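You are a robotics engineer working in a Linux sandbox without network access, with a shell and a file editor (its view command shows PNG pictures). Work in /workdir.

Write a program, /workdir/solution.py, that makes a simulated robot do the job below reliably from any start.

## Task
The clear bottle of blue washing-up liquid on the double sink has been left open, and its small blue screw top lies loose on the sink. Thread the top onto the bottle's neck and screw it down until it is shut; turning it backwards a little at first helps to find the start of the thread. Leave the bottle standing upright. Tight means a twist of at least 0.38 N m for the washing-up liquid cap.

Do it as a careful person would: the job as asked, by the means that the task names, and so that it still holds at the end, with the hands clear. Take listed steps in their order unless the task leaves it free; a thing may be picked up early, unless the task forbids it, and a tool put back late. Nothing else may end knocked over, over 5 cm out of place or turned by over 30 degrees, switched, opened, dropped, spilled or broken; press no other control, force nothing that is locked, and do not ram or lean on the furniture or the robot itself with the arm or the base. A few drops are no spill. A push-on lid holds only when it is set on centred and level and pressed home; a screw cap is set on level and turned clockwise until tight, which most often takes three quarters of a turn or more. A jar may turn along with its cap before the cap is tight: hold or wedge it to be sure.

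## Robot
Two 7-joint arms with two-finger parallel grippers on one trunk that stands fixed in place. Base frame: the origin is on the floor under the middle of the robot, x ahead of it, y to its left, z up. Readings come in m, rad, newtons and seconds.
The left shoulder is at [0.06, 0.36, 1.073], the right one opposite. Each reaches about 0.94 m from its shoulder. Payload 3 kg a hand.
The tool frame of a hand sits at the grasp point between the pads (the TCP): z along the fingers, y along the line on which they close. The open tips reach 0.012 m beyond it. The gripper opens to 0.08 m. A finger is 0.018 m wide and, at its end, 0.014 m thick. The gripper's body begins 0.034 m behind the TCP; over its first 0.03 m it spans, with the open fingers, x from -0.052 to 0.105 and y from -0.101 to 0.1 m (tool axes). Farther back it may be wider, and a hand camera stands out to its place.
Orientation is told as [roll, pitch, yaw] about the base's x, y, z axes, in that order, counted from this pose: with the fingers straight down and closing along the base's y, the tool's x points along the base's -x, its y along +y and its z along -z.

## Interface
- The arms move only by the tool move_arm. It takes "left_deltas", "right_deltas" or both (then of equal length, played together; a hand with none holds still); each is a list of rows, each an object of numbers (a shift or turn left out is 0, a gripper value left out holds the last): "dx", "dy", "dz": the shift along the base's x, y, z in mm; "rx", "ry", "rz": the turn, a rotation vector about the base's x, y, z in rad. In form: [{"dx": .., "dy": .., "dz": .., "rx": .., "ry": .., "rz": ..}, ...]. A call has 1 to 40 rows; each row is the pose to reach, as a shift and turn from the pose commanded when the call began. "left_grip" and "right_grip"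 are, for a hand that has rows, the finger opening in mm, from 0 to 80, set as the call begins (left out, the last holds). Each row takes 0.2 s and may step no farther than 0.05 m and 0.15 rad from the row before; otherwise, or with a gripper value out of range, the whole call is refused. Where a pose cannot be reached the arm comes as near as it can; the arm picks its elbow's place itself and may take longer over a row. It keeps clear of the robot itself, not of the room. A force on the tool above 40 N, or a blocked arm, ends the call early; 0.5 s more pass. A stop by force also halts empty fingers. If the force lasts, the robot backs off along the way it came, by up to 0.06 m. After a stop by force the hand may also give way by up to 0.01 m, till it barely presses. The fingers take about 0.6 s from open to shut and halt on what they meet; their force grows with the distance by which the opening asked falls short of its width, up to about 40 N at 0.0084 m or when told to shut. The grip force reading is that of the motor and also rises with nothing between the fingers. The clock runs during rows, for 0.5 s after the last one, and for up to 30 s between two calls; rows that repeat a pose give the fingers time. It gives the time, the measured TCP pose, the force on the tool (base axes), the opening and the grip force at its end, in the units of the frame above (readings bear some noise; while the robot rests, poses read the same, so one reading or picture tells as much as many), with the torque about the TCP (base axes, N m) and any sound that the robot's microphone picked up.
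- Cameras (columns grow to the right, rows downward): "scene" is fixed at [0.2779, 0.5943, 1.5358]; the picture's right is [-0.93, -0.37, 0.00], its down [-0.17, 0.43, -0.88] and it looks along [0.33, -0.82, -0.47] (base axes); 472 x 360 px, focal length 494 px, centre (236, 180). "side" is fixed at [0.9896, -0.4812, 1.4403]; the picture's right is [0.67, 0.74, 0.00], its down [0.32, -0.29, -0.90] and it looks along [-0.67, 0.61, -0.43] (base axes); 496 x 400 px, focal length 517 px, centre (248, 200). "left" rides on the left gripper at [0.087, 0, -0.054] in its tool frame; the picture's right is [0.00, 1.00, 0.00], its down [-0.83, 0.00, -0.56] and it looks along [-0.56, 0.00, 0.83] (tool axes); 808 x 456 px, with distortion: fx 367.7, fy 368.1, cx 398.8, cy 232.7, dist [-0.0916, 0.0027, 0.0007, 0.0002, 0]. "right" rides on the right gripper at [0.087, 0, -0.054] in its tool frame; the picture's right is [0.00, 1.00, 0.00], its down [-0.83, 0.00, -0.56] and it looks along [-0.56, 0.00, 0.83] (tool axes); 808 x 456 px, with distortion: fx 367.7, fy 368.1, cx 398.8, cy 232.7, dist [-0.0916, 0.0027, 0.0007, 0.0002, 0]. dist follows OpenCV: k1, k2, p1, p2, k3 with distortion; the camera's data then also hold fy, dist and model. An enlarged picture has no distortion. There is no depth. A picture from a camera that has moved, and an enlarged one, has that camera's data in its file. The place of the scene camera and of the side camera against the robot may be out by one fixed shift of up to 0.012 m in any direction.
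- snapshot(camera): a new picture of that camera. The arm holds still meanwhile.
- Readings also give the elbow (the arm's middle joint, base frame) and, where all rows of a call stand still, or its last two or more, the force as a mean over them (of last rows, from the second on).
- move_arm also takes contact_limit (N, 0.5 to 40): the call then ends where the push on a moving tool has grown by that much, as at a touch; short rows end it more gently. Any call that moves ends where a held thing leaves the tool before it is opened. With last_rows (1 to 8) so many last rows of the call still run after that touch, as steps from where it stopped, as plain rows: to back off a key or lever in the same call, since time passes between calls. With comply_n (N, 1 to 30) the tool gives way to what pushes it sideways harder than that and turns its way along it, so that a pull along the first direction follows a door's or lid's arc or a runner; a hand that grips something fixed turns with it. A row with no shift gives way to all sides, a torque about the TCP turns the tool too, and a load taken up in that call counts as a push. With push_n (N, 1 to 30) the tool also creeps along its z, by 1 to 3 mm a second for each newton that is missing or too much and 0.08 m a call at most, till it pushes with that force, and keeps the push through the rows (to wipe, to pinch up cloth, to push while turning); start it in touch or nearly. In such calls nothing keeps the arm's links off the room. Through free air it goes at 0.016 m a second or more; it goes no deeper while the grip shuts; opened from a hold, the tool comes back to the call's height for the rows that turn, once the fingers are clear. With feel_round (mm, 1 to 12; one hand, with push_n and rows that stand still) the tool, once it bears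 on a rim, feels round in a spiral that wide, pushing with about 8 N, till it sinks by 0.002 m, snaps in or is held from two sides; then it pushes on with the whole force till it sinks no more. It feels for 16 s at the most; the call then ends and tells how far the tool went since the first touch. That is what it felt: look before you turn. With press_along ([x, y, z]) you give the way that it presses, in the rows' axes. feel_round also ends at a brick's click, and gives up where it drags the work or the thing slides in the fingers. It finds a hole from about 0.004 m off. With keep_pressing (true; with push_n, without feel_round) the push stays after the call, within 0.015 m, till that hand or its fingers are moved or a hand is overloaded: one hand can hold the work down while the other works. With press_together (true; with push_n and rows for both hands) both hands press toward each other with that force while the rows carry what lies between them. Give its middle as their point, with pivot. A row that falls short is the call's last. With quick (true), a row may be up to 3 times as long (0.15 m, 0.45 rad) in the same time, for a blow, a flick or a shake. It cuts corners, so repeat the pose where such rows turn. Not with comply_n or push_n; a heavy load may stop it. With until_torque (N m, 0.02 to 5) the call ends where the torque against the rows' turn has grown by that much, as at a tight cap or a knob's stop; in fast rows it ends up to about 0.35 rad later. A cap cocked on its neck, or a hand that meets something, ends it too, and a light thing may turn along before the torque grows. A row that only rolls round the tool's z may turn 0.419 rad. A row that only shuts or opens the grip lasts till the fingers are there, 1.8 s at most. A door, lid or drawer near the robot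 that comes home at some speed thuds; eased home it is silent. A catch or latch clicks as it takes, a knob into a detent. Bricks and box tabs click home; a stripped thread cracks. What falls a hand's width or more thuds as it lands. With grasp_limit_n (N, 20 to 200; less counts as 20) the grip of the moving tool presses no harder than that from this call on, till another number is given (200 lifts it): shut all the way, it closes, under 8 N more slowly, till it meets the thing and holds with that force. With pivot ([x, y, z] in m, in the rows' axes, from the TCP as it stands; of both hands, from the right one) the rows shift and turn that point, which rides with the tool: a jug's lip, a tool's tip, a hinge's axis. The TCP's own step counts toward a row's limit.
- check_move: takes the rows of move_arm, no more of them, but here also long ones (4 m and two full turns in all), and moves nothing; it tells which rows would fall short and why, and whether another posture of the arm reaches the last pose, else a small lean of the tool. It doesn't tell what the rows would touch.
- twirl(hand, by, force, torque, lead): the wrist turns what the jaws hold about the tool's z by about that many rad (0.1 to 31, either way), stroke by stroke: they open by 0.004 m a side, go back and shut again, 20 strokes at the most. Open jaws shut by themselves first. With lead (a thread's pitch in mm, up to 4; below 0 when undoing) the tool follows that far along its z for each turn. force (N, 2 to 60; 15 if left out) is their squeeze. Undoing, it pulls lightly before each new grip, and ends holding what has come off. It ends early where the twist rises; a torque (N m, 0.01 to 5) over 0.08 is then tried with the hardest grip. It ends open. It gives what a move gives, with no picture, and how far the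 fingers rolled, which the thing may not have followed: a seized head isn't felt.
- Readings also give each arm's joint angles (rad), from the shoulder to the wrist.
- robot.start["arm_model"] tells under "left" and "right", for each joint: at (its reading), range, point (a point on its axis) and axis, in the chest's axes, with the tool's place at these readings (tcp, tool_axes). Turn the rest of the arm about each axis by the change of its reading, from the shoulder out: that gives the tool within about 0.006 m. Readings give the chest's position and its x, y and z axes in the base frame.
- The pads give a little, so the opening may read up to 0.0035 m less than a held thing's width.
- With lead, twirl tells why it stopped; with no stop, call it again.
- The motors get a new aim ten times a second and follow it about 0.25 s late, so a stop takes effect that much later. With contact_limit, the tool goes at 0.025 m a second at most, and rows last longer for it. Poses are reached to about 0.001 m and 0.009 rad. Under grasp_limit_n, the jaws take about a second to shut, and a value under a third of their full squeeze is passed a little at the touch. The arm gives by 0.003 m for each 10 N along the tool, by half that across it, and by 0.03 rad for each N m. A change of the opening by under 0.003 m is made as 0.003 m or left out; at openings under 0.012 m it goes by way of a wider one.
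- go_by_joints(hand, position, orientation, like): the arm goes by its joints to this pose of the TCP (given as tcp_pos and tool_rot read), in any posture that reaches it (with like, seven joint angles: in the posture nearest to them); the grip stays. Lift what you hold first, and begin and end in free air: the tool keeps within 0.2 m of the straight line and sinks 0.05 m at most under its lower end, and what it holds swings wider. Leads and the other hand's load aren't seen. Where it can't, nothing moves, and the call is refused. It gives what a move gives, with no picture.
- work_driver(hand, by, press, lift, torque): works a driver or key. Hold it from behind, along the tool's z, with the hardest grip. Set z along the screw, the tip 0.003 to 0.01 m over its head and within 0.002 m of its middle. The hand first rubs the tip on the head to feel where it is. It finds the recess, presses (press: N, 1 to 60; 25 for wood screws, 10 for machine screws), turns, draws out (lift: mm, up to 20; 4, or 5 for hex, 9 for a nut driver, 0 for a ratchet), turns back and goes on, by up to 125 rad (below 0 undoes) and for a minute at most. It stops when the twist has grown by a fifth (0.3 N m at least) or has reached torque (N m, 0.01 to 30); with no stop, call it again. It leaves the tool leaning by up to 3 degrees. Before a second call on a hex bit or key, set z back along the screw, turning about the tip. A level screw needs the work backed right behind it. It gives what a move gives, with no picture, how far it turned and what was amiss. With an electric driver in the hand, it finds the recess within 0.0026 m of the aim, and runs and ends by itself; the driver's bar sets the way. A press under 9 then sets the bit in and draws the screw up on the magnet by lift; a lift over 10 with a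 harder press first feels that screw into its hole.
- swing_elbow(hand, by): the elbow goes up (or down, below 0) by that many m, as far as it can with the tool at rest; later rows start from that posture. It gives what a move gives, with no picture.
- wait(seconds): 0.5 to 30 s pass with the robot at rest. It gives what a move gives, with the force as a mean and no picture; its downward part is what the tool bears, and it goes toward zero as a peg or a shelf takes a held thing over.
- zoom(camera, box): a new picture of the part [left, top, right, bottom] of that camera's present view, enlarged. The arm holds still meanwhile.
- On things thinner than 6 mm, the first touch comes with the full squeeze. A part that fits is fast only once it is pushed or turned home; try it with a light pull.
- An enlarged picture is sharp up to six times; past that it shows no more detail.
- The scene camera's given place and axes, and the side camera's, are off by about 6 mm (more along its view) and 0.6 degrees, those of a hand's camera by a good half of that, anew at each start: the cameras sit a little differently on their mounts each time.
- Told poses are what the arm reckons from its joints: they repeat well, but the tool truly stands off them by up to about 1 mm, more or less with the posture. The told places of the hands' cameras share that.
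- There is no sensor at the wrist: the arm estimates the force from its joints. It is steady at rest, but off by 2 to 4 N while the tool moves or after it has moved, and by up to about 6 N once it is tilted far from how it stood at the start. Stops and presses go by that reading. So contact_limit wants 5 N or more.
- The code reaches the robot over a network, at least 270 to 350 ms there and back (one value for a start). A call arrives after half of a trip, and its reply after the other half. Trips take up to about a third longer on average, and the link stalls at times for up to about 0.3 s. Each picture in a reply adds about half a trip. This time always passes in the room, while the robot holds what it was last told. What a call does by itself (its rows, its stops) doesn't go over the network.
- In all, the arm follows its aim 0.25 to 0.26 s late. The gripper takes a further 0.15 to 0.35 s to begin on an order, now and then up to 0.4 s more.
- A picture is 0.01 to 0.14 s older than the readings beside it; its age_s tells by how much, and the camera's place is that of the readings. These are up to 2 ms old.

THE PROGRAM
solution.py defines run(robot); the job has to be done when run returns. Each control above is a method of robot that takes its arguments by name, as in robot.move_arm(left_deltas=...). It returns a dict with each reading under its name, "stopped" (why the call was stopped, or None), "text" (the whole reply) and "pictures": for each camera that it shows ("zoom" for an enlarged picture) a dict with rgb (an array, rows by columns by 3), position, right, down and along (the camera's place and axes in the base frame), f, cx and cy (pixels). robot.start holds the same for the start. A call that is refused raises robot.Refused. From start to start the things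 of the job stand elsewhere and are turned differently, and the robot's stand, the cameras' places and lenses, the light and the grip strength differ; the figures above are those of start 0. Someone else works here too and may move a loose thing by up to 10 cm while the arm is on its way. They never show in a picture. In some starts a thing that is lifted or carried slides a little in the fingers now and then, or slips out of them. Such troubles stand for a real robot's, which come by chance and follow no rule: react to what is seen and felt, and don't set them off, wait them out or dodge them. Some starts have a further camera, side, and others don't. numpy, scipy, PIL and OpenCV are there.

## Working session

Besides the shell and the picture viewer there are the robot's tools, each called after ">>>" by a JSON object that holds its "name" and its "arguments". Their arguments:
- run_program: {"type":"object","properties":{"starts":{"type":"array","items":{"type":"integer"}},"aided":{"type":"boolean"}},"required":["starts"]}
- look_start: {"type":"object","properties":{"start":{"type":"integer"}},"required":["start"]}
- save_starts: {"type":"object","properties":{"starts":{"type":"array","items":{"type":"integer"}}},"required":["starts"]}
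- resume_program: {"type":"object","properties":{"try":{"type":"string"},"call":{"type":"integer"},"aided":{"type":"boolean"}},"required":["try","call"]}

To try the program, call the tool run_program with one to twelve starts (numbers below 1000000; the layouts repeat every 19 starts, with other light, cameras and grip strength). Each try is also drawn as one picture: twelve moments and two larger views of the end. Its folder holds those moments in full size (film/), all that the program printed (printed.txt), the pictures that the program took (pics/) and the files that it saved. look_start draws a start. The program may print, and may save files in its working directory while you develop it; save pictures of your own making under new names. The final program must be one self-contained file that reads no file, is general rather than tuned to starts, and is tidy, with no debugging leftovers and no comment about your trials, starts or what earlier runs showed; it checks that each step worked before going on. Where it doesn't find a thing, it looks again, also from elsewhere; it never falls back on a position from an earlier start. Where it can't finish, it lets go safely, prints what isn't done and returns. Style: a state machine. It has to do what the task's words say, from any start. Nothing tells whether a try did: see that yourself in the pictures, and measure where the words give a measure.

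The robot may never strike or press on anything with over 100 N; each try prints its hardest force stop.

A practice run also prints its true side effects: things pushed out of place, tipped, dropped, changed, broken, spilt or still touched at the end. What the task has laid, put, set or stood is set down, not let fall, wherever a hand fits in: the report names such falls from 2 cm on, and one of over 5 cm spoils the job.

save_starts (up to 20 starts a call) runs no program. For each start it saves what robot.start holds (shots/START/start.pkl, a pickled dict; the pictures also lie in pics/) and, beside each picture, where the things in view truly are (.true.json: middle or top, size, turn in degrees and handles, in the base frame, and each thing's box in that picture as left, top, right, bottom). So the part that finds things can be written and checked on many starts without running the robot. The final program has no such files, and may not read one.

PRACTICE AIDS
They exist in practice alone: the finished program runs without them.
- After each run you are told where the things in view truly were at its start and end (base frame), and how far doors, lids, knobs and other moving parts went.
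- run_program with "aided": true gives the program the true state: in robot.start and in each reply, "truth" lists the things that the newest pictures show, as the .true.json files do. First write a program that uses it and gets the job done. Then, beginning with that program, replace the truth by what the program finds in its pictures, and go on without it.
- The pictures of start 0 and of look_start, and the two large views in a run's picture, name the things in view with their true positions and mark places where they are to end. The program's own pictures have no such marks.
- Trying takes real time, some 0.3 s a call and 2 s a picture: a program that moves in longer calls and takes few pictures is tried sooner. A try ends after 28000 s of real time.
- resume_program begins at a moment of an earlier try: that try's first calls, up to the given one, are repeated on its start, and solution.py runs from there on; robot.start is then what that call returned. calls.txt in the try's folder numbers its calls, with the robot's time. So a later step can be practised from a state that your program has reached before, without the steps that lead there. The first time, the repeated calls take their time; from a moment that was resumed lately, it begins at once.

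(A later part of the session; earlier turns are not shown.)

View /tmp/sheet0.png

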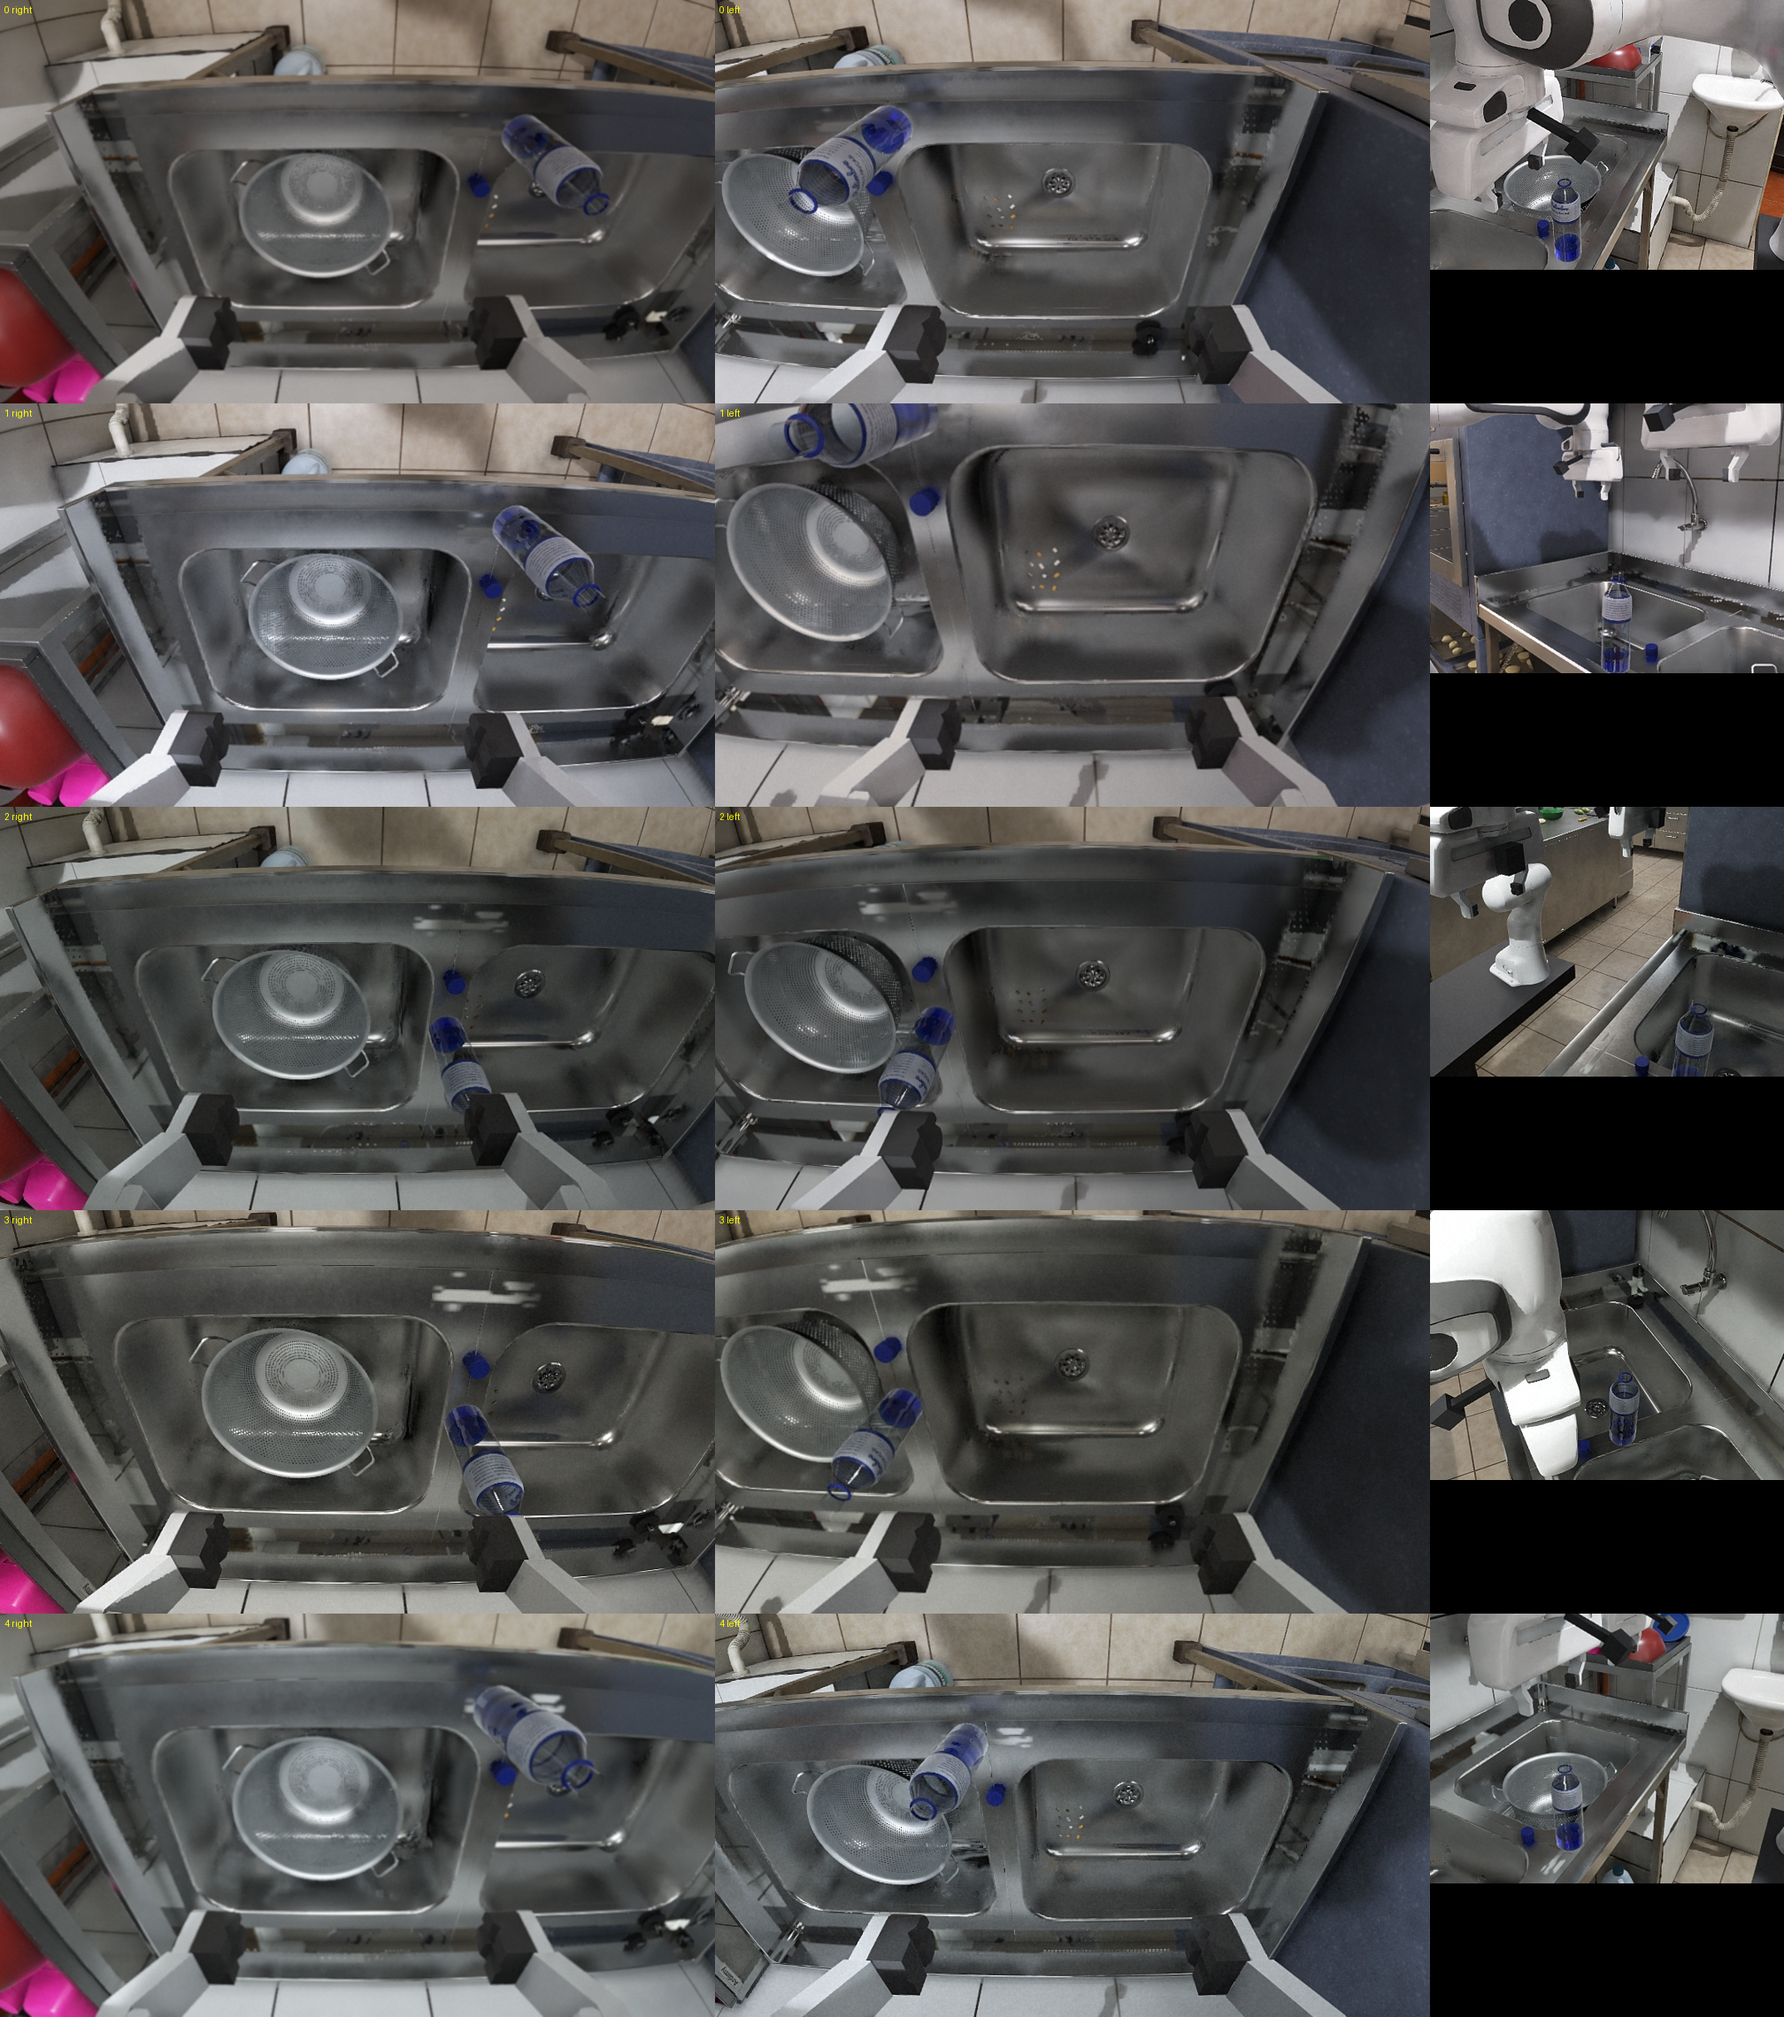

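View /tmp/sheet1.png

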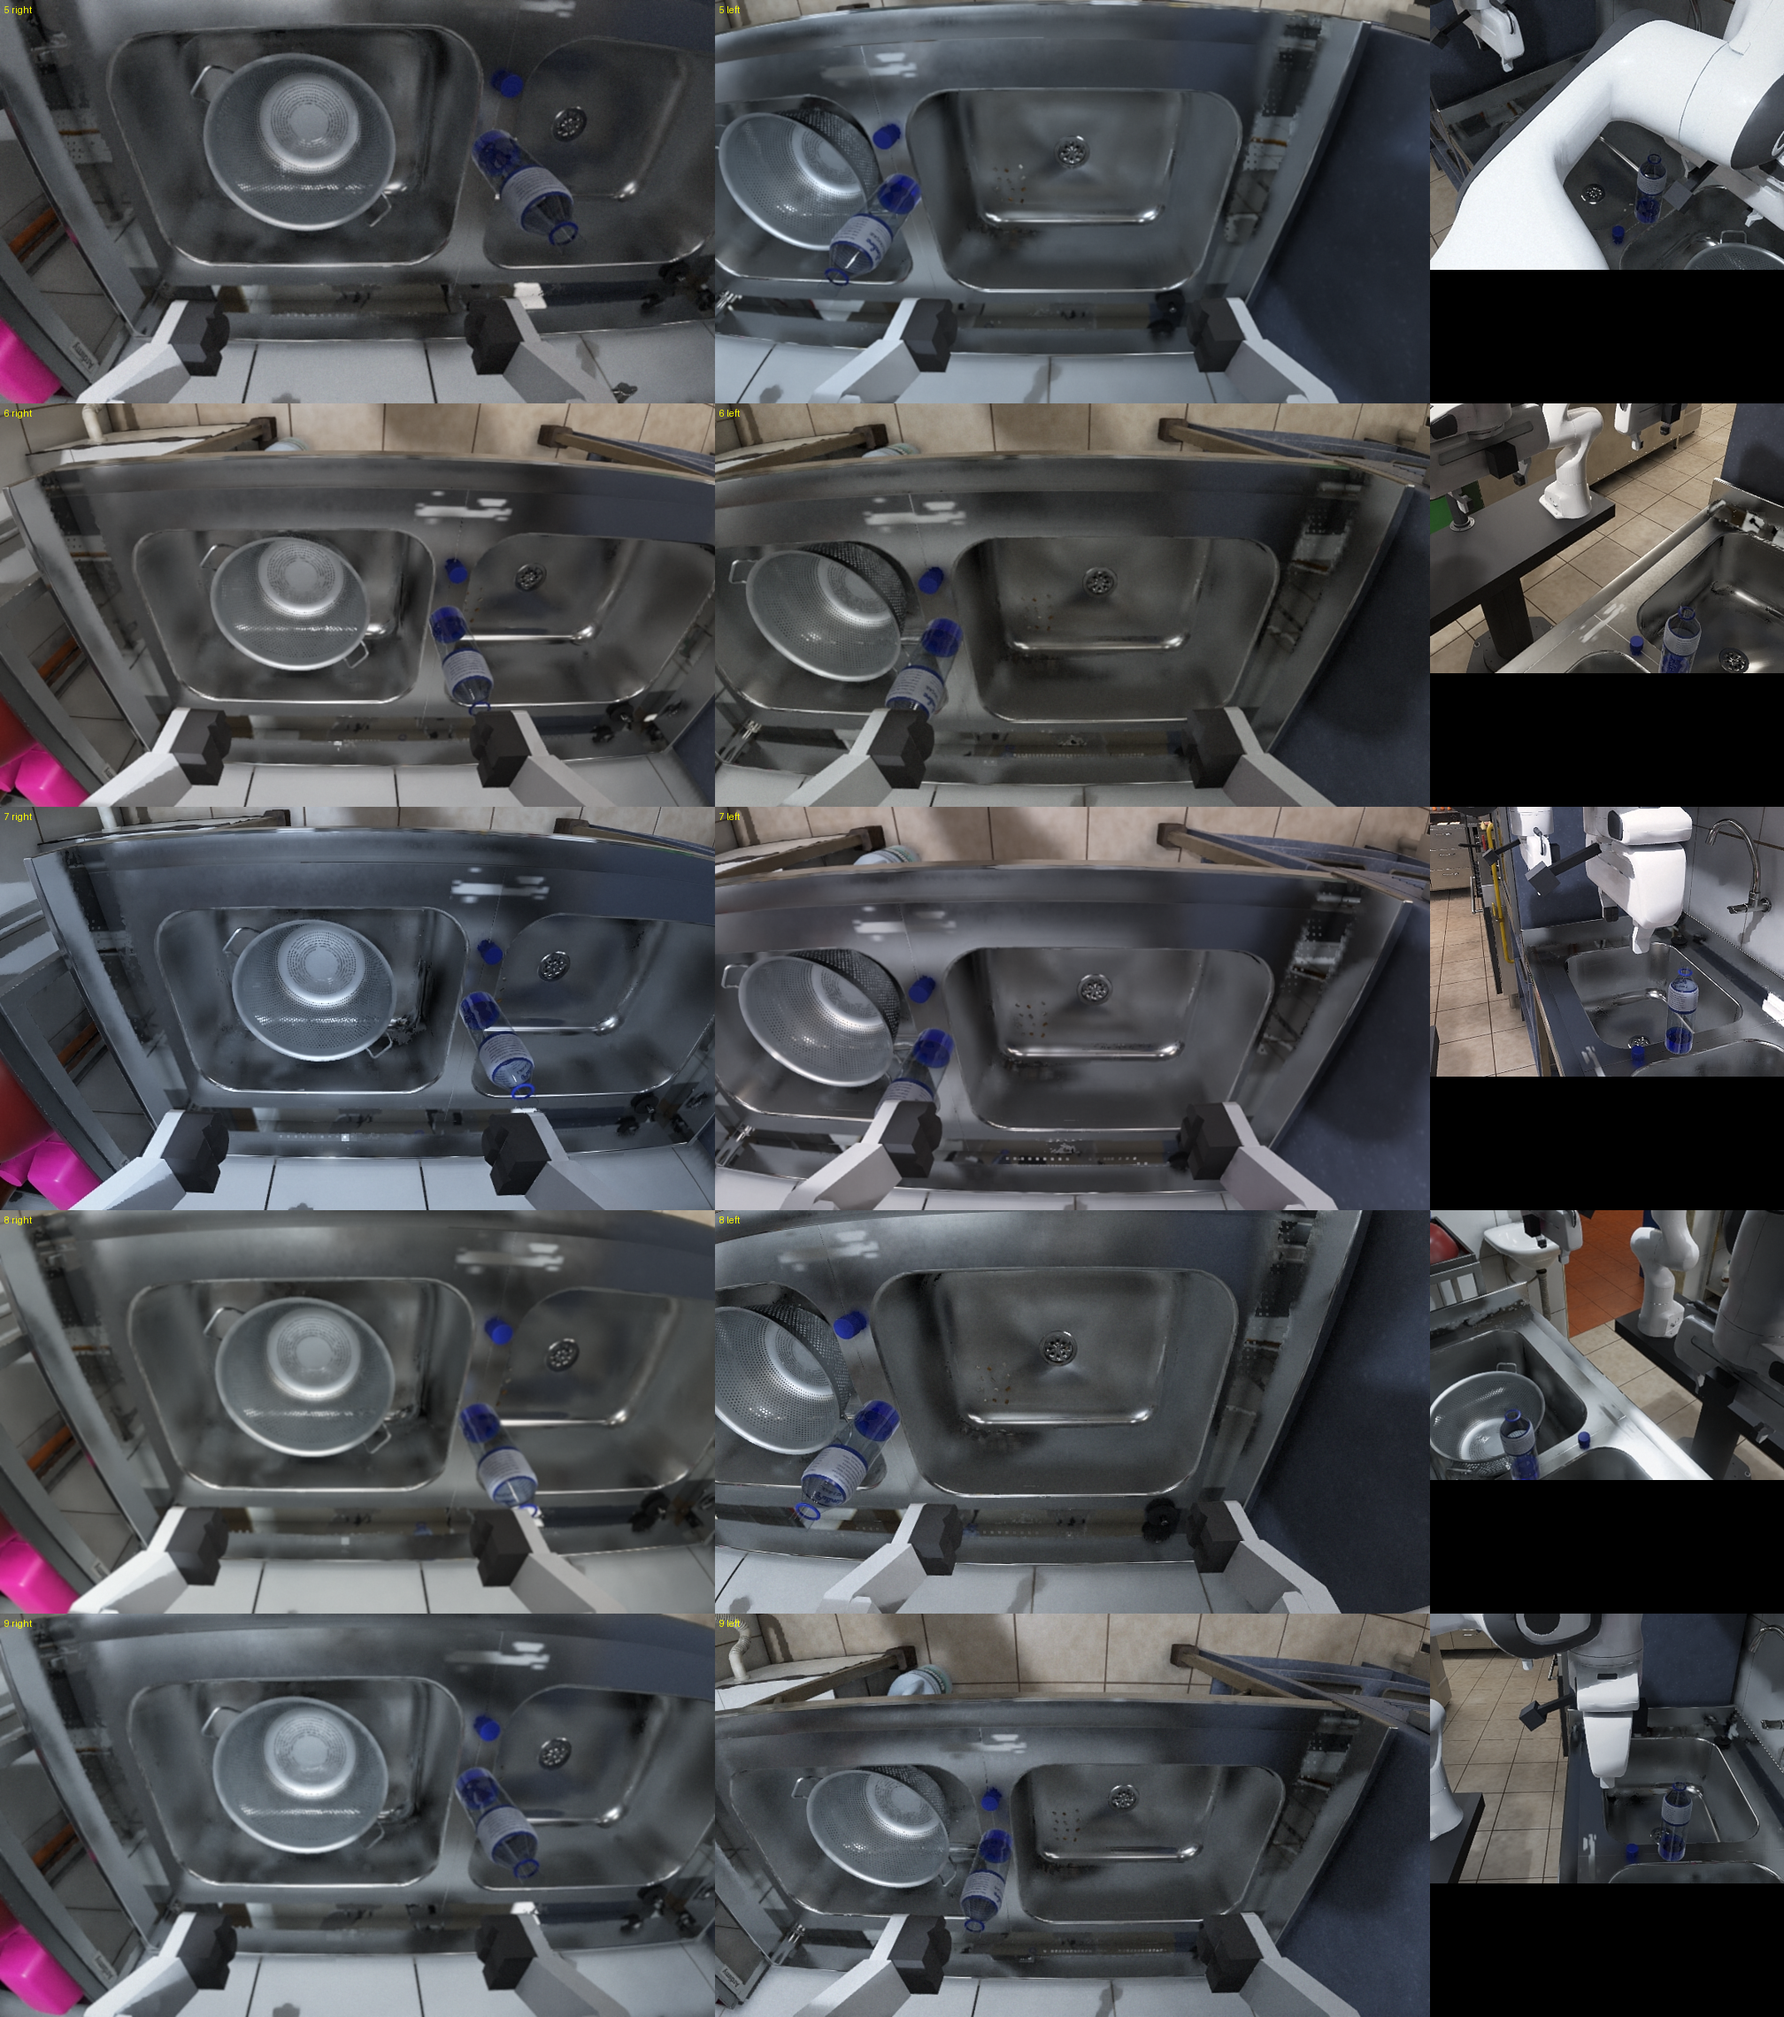

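```bash
mkdir -p /workdir/dev; cd /workdir/dev; cat > geo.py <<'EOF'
import numpy as np, cv2, pickle
def project(p, pts):
    pts=np.asarray(pts,float)-p['position']
    z=pts@p['along']; x=pts@p['right']/z; y=pts@p['down']/z
    if 'dist' in p and p['dist'] is not None:
        k1,k2,p1,p2,k3=p['dist']; r2=x*x+y*y; g=1+k1*r2+k2*r2*r2+k3*r2**3
        x,y=x*g+2*p1*x*y+p2*(r2+2*x*x), y*g+p1*(r2+2*y*y)+2*p2*x*y
    return np.stack([p['cx']+p['f']*x,p['cy']+p.get('fy',p['f'])*y],-1)
def top(p,z,x0,x1,y0,y1,res=0.001):
    xs=np.arange(x1,x0,-res); ys=np.arange(y1,y0,-res)
    X,Y=np.meshgrid(xs,ys,indexing='ij')
    uv=project(p,np.stack([X,Y,np.full_like(X,z)],-1)).astype(np.float32)
    return cv2.remap(p['rgb'],uv[...,0],uv[...,1],cv2.INTER_LINEAR)
def load(s): return pickle.load(open(f'/workdir/shots/{s}/start.pkl','rb'))
EOF
python3 -c "
from geo import *
d=load(15)
ims=[]
for c in ['left','right']:
    im=top(d['pictures'][c],0.875,0.35,1.1,-0.65,0.75).copy()
    for x in np.arange(0.4,1.1,0.1):
        r=int(round((1.1-x)*1000)); cv2.line(im,(0,r),(1400,r),(255,255,0),1); cv2.putText(im,'%.1f'%x,(0,r-2),0,0.5,(255,255,0))
    for y in np.arange(-0.6,0.75,0.1):
        q=int(round((0.75-y)*1000)); cv2.line(im,(q,0),(q,750),(255,255,0),1); cv2.putText(im,'%.1f'%y,(q,12),0,0.5,(255,255,0))
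    ims.append(im)
cv2.imwrite('/tmp/top.png',np.vstack(ims)[...,::-1])
"
```

```text
(no output)
```

View /tmp/top.png

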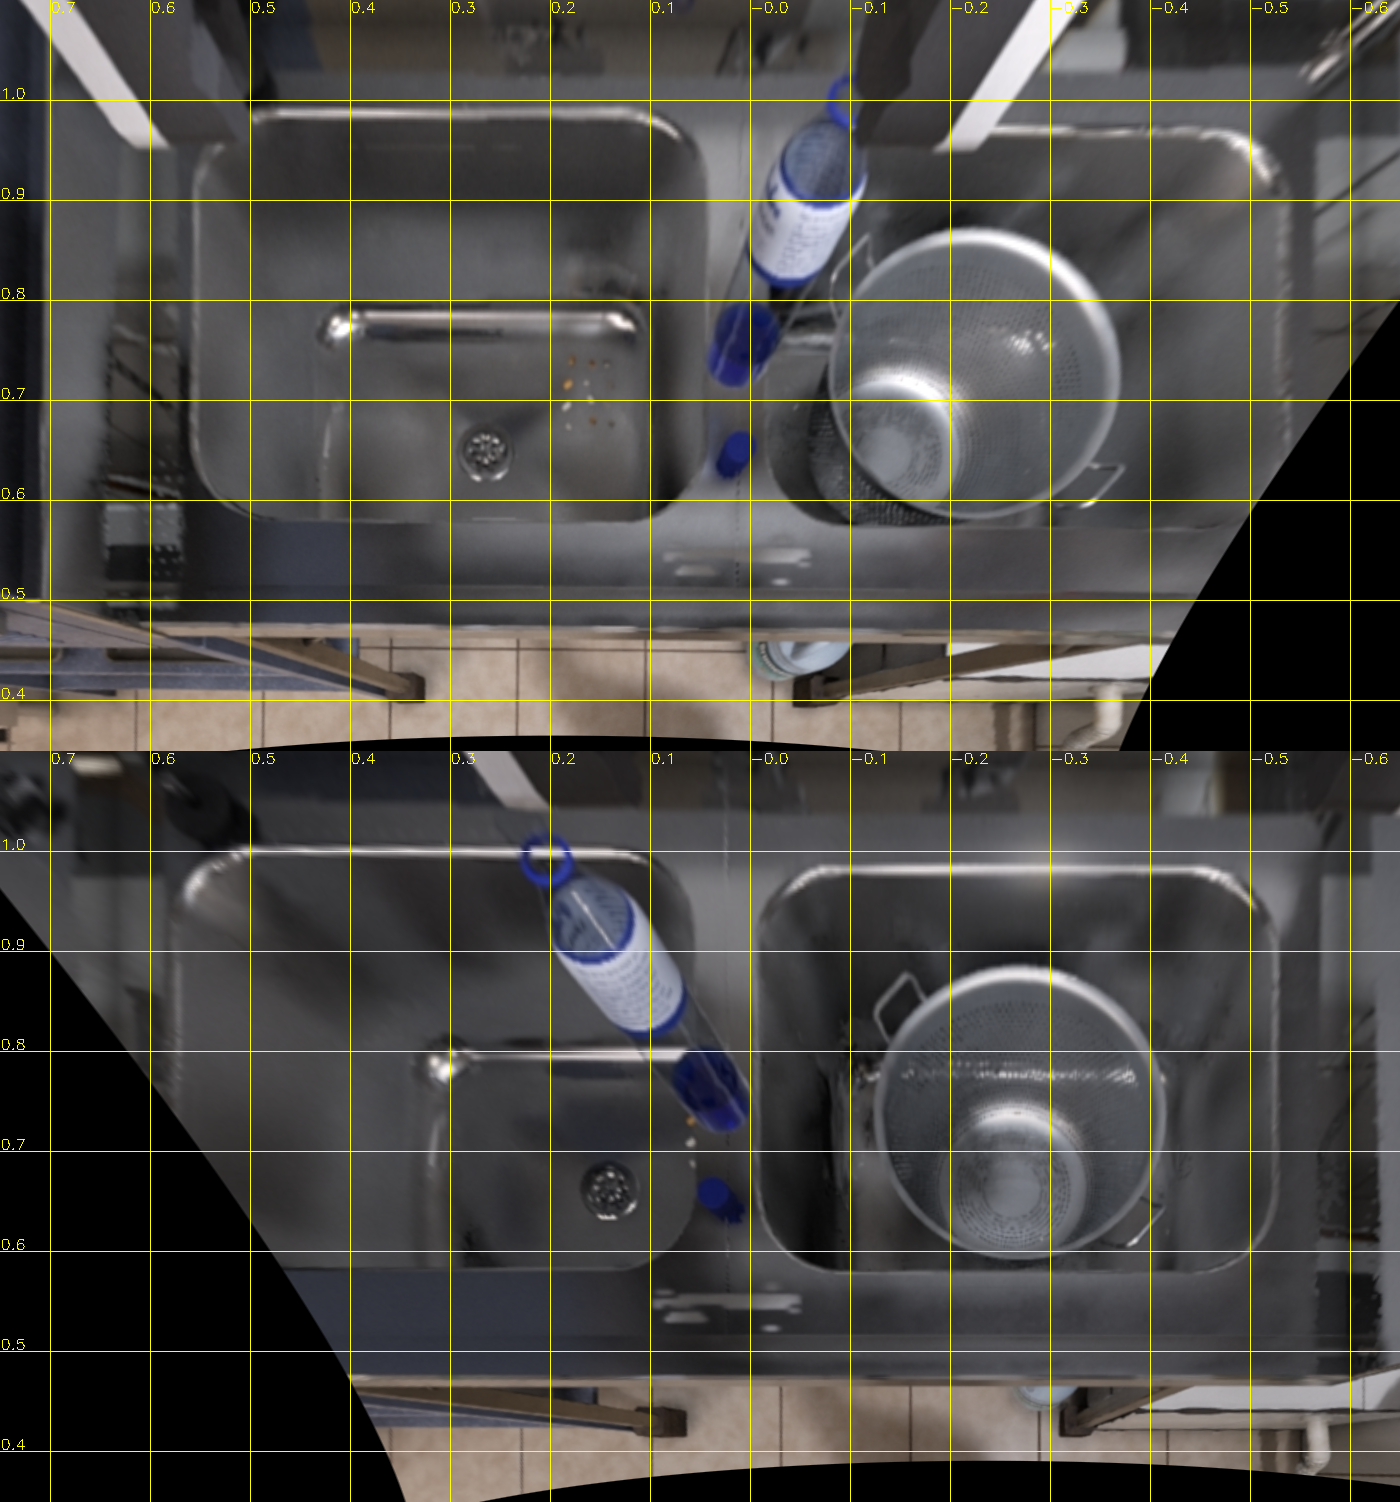

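```bash
cd /workdir/dev; cat > lib0.py <<'EOF'
import numpy as np, cv2, pickle, time
from scipy.spatial.transform import Rotation as Rot
DOWN=np.diag([-1.,1.,-1.])
def rot(v): return Rot.from_rotvec(v).as_matrix()
def Rz(a): return rot([0,0,a])
def Ry(a): return rot([0,a,0])
def Rx(a): return rot([a,0,0])
class R_:
    def __init__(s,robot): s.r=robot; s.last=robot.start; s.n=0
    def pose(s,h):
        return np.array(s.last[h+'_tcp_pos']), Rot.from_euler('xyz',s.last[h+'_tool_rot']).as_matrix()@DOWN
    def call(s,name,show=True,**k):
        t=time.time(); r=getattr(s.r,name)(**k); s.n+=1
        if 'left_tcp_pos' in r: s.last=r
        if show:
            print(f'#{s.n} {name}',{a:(b if 'deltas' not in a else len(b)) for a,b in k.items()},'stopped:',r.get('stopped'),list(r.get('pictures',{})),'t=',r.get('clock'))
        return r
    def show(s,h):
        r=s.last
        print('   ',h,r[h+'_tcp_pos'],r[h+'_tool_rot'],'F',r[h+'_ft_force'],'T',r[h+'_ft_torque'],'w',r[h+'_width'],r[h+'_gripper_force'],'q',r[h+'_joint angles'])
    def rows(s,h,p,R=None,step=0.03,astep=0.12):
        p0,R0=s.pose(h); d=np.array(p)-p0
        w=np.zeros(3) if R is None else Rot.from_matrix(R@R0.T).as_rotvec()
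        n=int(max(1,np.ceil(np.linalg.norm(d)/step),np.ceil(np.linalg.norm(w)/astep)))
        return [row(d*(i+1)/n,w*(i+1)/n) for i in range(n)]
    def go(s,h,p,R=None,grip=None,step=0.03,astep=0.12,**k):
        k[h+'_deltas']=s.rows(h,p,R,step,astep)
        if grip is not None: k[h+'_grip']=grip
        r=s.call('move_arm',**k); s.show(h); return r
def row(d=(0,0,0),w=(0,0,0)):
    return dict(dx=float(d[0]*1e3),dy=float(d[1]*1e3),dz=float(d[2]*1e3),rx=float(w[0]),ry=float(w[1]),rz=float(w[2]))
def truth(r,name):
    for t in r.get('truth',[]) if isinstance(r.get('truth'),list) else []:
        if t['name']==name: return t
EOF
cat > e1.py <<'EOF'
def run(robot):
    print(robot.start.get('truth'))
    print([a for a in dir(robot) if not a.startswith('_')])
    R=R_(robot)
    r=R.go('right',[0.66,0.02,1.2],DOWN)
    print(r['text']); print(r.keys()); print(r.get('truth'))
    r=R.call('snapshot',camera='right'); print(r['text']); print(r.keys())
    r=R.go('right',[0.72,0.02,1.16],DOWN)
    r=R.call('zoom',camera='right',box=[300,200,500,400]); print(r['text']); print({k:v if k!='rgb' else v.shape for k,v in r['pictures']['zoom'].items()})
    r=R.go('right',[0.60,0.02,1.16],DOWN)
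    r=R.go('right',[0.62,0.02,0.98],DOWN)
    r=R.call('check_move',right_deltas=[row([0,0,0.2]),row([0.2,0,0.2])]); print(r)
    # side view of neck
    r=R.go('right',[0.60,-0.1,1.15],DOWN)
    r=R.go('right',[0.68,-0.04,1.19],Rz(0.7)@Ry(-0.8)@DOWN)
    r=R.call('snapshot',camera='right')
    r=R.call('wait',seconds=0.5); print(r['text'])
EOF
cat lib0.py e1.py > ../solution.py
```

```text
(no output)
```

>>> {"name": "run_program", "arguments": {"starts": [15], "aided": true}}

```text
start 15: the program ran to its end; ended at 17 s after 11 calls; force stops 0; side effects: none; picture: runs/002_start15/film.png
truly, at the start (base frame, m): washing-up liquid middle [0.748, 0.02, 0.987], turned 180.0 degrees
truly, at the end (base frame, m): washing-up liquid middle [0.748, 0.02, 0.987], turned 180.0 degrees; washing-up liquid cap middle [0.65, 0.02, 0.885], turned 180.0 degrees; near sink tap knob middle [1.004, 0.19, 1.13], turned to 0.0 degrees (shut 0.0, open 90.0); far sink tap knob middle [1.004, -0.313, 1.204], turned to 0.0 degrees (shut 0.0, open 90.0); near sink tap spout middle [1.014, 0.235, 1.288], turned to -48.0 degrees (shut -70.0, open 70.0)
truly, parts that move: near sink tap knob turns from 0 (shut) to 90 (open) degrees: 0 at the start, 0 to 0 on the way, 0 at the end; near sink tap spout turns from -70 (shut) to 70 (open) degrees: -48 at the start, -48 to -48 on the way, -48 at the end; far sink tap knob turns from 0 (shut) to 90 (open) degrees: 0 at the start, 0 to 0 on the way, 0 at the end; far sink tap spout turns from -70 (shut) to 70 (open) degrees: 0 at the start, 0 to 0 on the way, 0 at the end
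 0.1, -0.9] T [-0.01, -0.05, -0.03] w 0.08 0.2 q [0.435, 0.483, 0.192, 1.639, -0.103, 1.03, 0.651]
#7 check_move {'right_deltas': 2} stopped: None [] t= None
{'stopped': None, 'text': 'right hand would fall short: row 2 (row 2: the arm is stretched; short by 0.131 m and 0.0 rad; no clear posture reaches the last pose from here)', 'right hand would fall short': 'row 2 (row 2: the arm is stretched; short by 0.131 m and 0.0 rad; no clear posture reaches the last pose from here)', 'truth': [{'name': 'washing-up liquid', 'centre': [0.748, 0.02, 0.987], 'size': [0.064, 0.064, 0.225], 'yaw': 180.0, 'tilt': 0, 'foot_top_z': [0.875, 1.1]}, {'name': 'washing-up liquid cap', 'centre': [0.65, 0.02, 0.885], 'size': [0.03, 0.03, 0.02], 'yaw': 180.0, 'tilt': 0, 'foot_top_z': [0.875, 0.895]}, {'name': 'aluminium colander', 'centre': [0.792, -0.28, 0.723], 'size': [0.334, 0.401, 0.177], 'yaw': 138.0, 'tilt': 0, 'foot_top_z': [0.635, 0.812]}, {'name': 'near sink tap knob', 'centre': [1.004, 0.19, 1.13], 'handles': [[0.997, 0.19, 1.13]], 'moves': 'turns', 'axis': [-1.0, 0.0, 0.0], 'pivot': [1.026, 0.19, 1.13], 'now': 0.0, 'shut_open': [0.0, 90.0]}], 'pictures': {}}
#8 move_arm {'right_deltas': 7} stopped: None [] t= 12.5
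    right [0.601, -0.0994, 1.1487] [-0.005, 0.0, 0.0] F [0.4, 0.0, -2.4] T [-0.11, 0.09, 0.08] w 0.08 0.0 q [0.304, 0.124, 0.157, 1.712, -0.024, 1.309, 0.464]
#9 move_arm {'right_deltas': 9} stopped: None [] t= 15.2
    right [0.6795, -0.0409, 1.1908] [0.004, -0.805, 0.698] F [-0.6, -1.0, 0.2] T [0.06, 0.04, 0.13] w 0.08 0.0 q [0.25, 0.094, 0.237, 1.946, 0.428, 0.342, -0.569]
#10 snapshot {'camera': 'right'} stopped: None ['right'] t= None
#11 wait {'seconds': 0.5} stopped: None [] t= 17.2
clock: 17.2
left_tcp_pos: [0.4452, 0.1918, 1.3267]
left_tool_rot: [0.0, 0.0, -0.002]
left_ft_force: [2.3, -0.2, -1.1]
left_mean force: [2.28, -0.13, -1.12]
left_ft_torque: [-0.14, 0.38, 0.05]
left_width: 0.08
left_gripper_force: 0.0
left_joint angles: [0.225, -0.37, 0.14, 1.794, 0.051, 1.714, 0.36]
left_elbow: [0.0202, 0.3571, 1.3969]
right_tcp_pos: [0.6794, -0.041, 1.1899]
right_tool_rot: [0.004, -0.803, 0.696]
right_ft_force: [-0.3, -0.7, 0.7]
right_mean force: [-0.27, -0.73, 0.7]
right_ft_torque: [0.04, 0.09, 0.14]
right_width: 0.08
right_gripper_force: 0.0
right_joint angles: [0.251, 0.094, 0.237, 1.948, 0.422, 0.342, -0.562]
right_elbow: [0.1608, -0.3142, 1.3799]
chest position: [-0.0001, 0.0001, 1.0728]
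chest axes: [[1.0, 0.0, 0.0], [0.0, 1.0, 0.0], [0.0, 0.0, 1.0]]
```

```bash
cd /workdir; ls runs/002_start15 runs/002_start15/pics; cat runs/002_start15/calls.txt | cut -c1-200; head -c 5000 runs/002_start15/printed.txt
```

```text
runs/002_start15:
calls.txt
film
film.png
pics
printed.txt
solution.py

runs/002_start15/pics:
000_left.json
000_left.png
000_right.json
000_right.png
000_scene.json
000_scene.png
000_side.json
000_side.png
002_right.json
002_right.png
005_zoom.json
005_zoom.png
012_right.json
012_right.png
1 3.1 s move_arm
2 3.5 s snapshot
3 5.0 s move_arm
4 5.4 s zoom
5 7.6 s move_arm
6 9.8 s move_arm
7 10.3 s check_move
8 12.5 s move_arm
9 15.2 s move_arm
10 15.6 s snapshot
11 17.2 s wait
[{'name': 'washing-up liquid', 'centre': [0.748, 0.02, 0.987], 'size': [0.064, 0.064, 0.225], 'yaw': 180.0, 'tilt': 0, 'foot_top_z': [0.875, 1.1]}]
['Refused', 'start']
#1 move_arm {'right_deltas': 12} stopped: None [] t= 3.1
    right [0.6596, 0.0203, 1.2008] [0.0, 0.0, -0.002] F [0.2, -0.5, -1.2] T [0.04, -0.1, -0.03] w 0.08 0.1 q [0.405, 0.63, 0.302, 0.845, -0.176, 1.688, 0.632]
clock: 3.1
left_tcp_pos: [0.4446, 0.1914, 1.327]
left_tool_rot: [0.0, 0.0, -0.002]
left_ft_force: [0.1, -0.9, 0.5]
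left_ft_torque: [0.1, 0.05, -0.16]
left_width: 0.08
left_gripper_force: 0.0
left_joint angles: [0.227, -0.372, 0.14, 1.794, 0.051, 1.714, 0.361]
left_elbow: [0.0202, 0.3571, 1.3969]
right_tcp_pos: [0.6596, 0.0203, 1.2008]
right_tool_rot: [0.0, 0.0, -0.002]
right_ft_force: [0.2, -0.5, -1.2]
right_ft_torque: [0.04, -0.1, -0.03]
right_width: 0.08
right_gripper_force: 0.1
right_joint angles: [0.405, 0.63, 0.302, 0.845, -0.176, 1.688, 0.632]
right_elbow: [0.2801, -0.239, 1.2818]
right joints allow a turn about the tool's z of: [1.396, -4.363]
chest position: [-0.0004, -0.0001, 1.0728]
chest axes: [[1.0, 0.0001, 0.0003], [-0.0001, 1.0, 0.0003], [-0.0003, -0.0003, 1.0]]
dict_keys(['stopped', 'text', 'clock', 'left_tcp_pos', 'left_tool_rot', 'left_ft_force', 'left_ft_torque', 'left_width', 'left_gripper_force', 'left_joint angles', 'left_elbow', 'right_tcp_pos', 'right_tool_rot', 'right_ft_force', 'right_ft_torque', 'right_width', 'right_gripper_force', 'right_joint angles', 'right_elbow', "right joints allow a turn about the tool's z of", 'chest position', 'chest axes', 'truth', 'pictures'])
[{'name': 'washing-up liquid', 'centre': [0.748, 0.02, 0.987], 'size': [0.064, 0.064, 0.225], 'yaw': 180.0, 'tilt': 0, 'foot_top_z': [0.875, 1.1]}, {'name': 'washing-up liquid cap', 'centre': [0.65, 0.02, 0.885], 'size': [0.03, 0.03, 0.02], 'yaw': 180.0, 'tilt': 0, 'foot_top_z': [0.875, 0.895]}, {'name': 'near sink tap knob', 'centre': [1.004, 0.19, 1.13], 'handles': [[0.997, 0.19, 1.13]], 'moves': 'turns', 'axis': [-1.0, 0.0, 0.0], 'pivot': [1.026, 0.19, 1.13], 'now': 0.0, 'shut_open': [0.0, 90.0]}, {'name': 'near sink tap spout', 'centre': [1.014, 0.235, 1.288], 'handles': [[1.026, 0.222, 1.315]], 'moves': 'turns', 'axis': [0.0, 0.0, 1.0], 'pivot': [1.055, 0.19, 1.13], 'now': -48.0, 'shut_open':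 [-70.0, 70.0]}]
#2 snapshot {'camera': 'right'} stopped: None ['right'] t= None
taken
dict_keys(['stopped', 'text', 'taken', 'truth', 'pictures'])
#3 move_arm {'right_deltas': 3} stopped: None [] t= 5.0
    right [0.6906, 0.0197, 1.1785] [0.002, 0.0, 0.0] F [-0.3, 0.9, -0.7] T [-0.19, -0.08, 0.06] w 0.08 0.1 q [0.468, 0.855, 0.23, 0.497, -0.176, 1.796, 0.581]
#4 zoom {'camera': 'right', 'box': [300, 200, 500, 400]} stopped: None ['zoom'] t= None
2.23 times; it has an f, cx and cy of its own
{'position': array([0.6026, 0.0208, 1.2302]), 'right': array([-0.0012,  1.    ,  0.0015]), 'down': array([8.272e-01, 1.000e-04, 5.620e-01]), 'along': array([ 0.562 ,  0.0019, -0.8272]), 'f': 819.0, 'cx': 401.3, 'cy': 73.2, 'age_s': 0.038, 'rgb': (455, 808, 3)}
#5 move_arm {'right_deltas': 4} stopped: None [] t= 7.6
    right [0.6002, 0.0195, 1.1599] [0.002, -0.002, -0.002] F [-0.2, -0.8, 1.0] T [0.14, -0.01, 0.06] w 0.08 0.0 q [0.405, 0.337, 0.258, 1.4, -0.086, 1.414, 0.663]
#6 move_arm {'right_deltas': 7} stopped: None [] t= 9.8
    right [0.6194, 0.0202, 0.9806] [0.0, 0.002, 0.007] F [-0.5, 0.1, -0.9] T [-0.01, -0.05, -0.03] w 0.08 0.2 q [0.435, 0.483, 0.192, 1.639, -0.103, 1.03, 0.651]
#7 check_move {'right_deltas': 2} stopped: None [] t= None
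{'stopped': None, 'text': 'right hand would fall short: row 2 (row 2: the arm is stretched; short by 0.131 m and 0.0 rad; no clear posture reaches the last pose from here)', 'right hand would fall short': 'row 2 (row 2: the arm is stretched; short by 0.131 m and 0.0 rad; no clear posture reaches the last pose from here)', 'truth': [{'name': 'washing-up liquid', 'centre': [0.748, 0.02, 0.987], 'size': [0.064, 0.064, 0.225], 'yaw': 180.0, 'tilt': 0, 'foot_top_z': [0.875, 1.1]}, {'name': 'washing-up liquid cap', 'centre': [0.65, 0.02, 0.885], 'size': [0.03, 0.03, 0.02], 'yaw': 180.0, 'tilt': 0, 'foot_top_z': [0.875, 0.895]}, {'name': 'aluminium colander', 'centre': [0.792, -0.28, 0.723], 'size': [0.334, 0.401, 0.177], 'yaw': 138.0, 'tilt': 0, 'foot_top_z': [0.635, 0.812]}, {'name': 'near sink tap knob', 'centre': [1.004, 0.19, 1.13], 'handles': [[0.997, 0.19, 1.13]], 'moves': 'turns', 'axis': [-1.0, 0.0, 0.0], 'pivot': [1.026, 0.19, 1.13], 'now': 0.0, 'shut_open': [0.0, 90.0]}], 'pictures': {}}
#8 move_arm {'right_deltas': 7} stopped: None [] t= 12.5
    right [0.601, -0.0994, 1.1487] [-0.005, 0.0, 0.0] F [0.4, 0.0, -2.4] T [-0.11, 0.09, 0.08] w 0.08 0.0 q [0.304, 0.124, 0.157, 1.712, -0.024, 1.309, 0.464]
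#9 move_arm {'right_deltas': 9} stopped: None [] t= 15.2
    right [0.6795, -0.0409, 1.1908] [0.004, -0.805, 0.698] F [-0.6, -1.0, 0.2] T [0.06, 0.04, 0.13] w 0.08 0.0 q [0.25, 0.094, 0.237, 1.946, 0.428, 0.342, -0.
```

View /workdir/runs/002_start15/film.png

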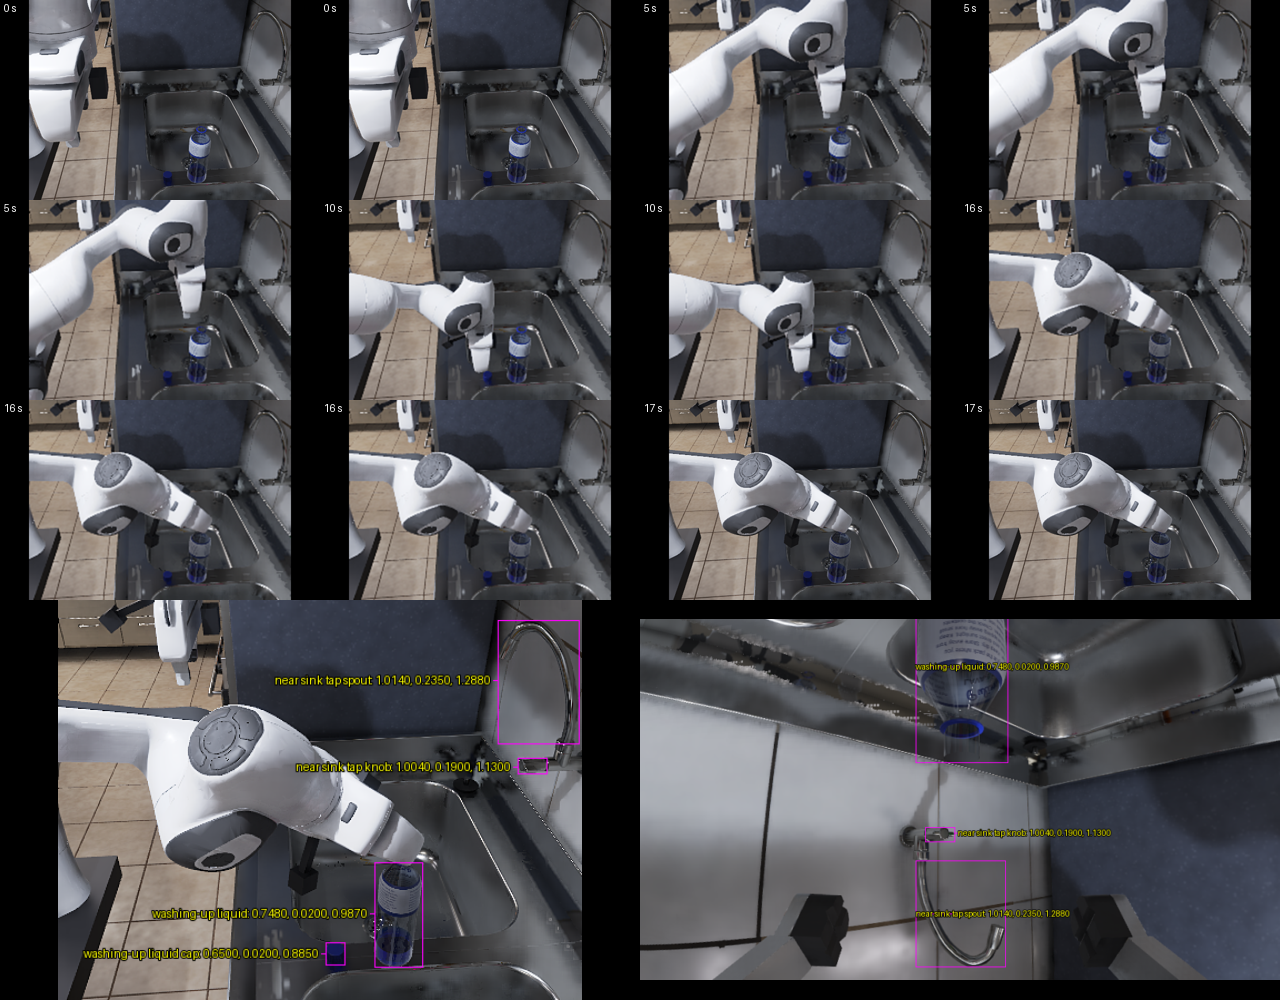

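```bash
cd /workdir/runs/002_start15/pics; python3 -c "
import cv2,numpy as np
a=cv2.imread('002_right.png');b=cv2.imread('005_zoom.png');c=cv2.imread('012_right.png')
c2=cv2.resize(c[20:220,310:510],(456,456),interpolation=cv2.INTER_CUBIC)[::-1,::-1]
cv2.imwrite('/tmp/v.png',np.hstack([a[:455,200:600],b[:455,150:650],c2[:455]]))"
```

```text
(no output)
```

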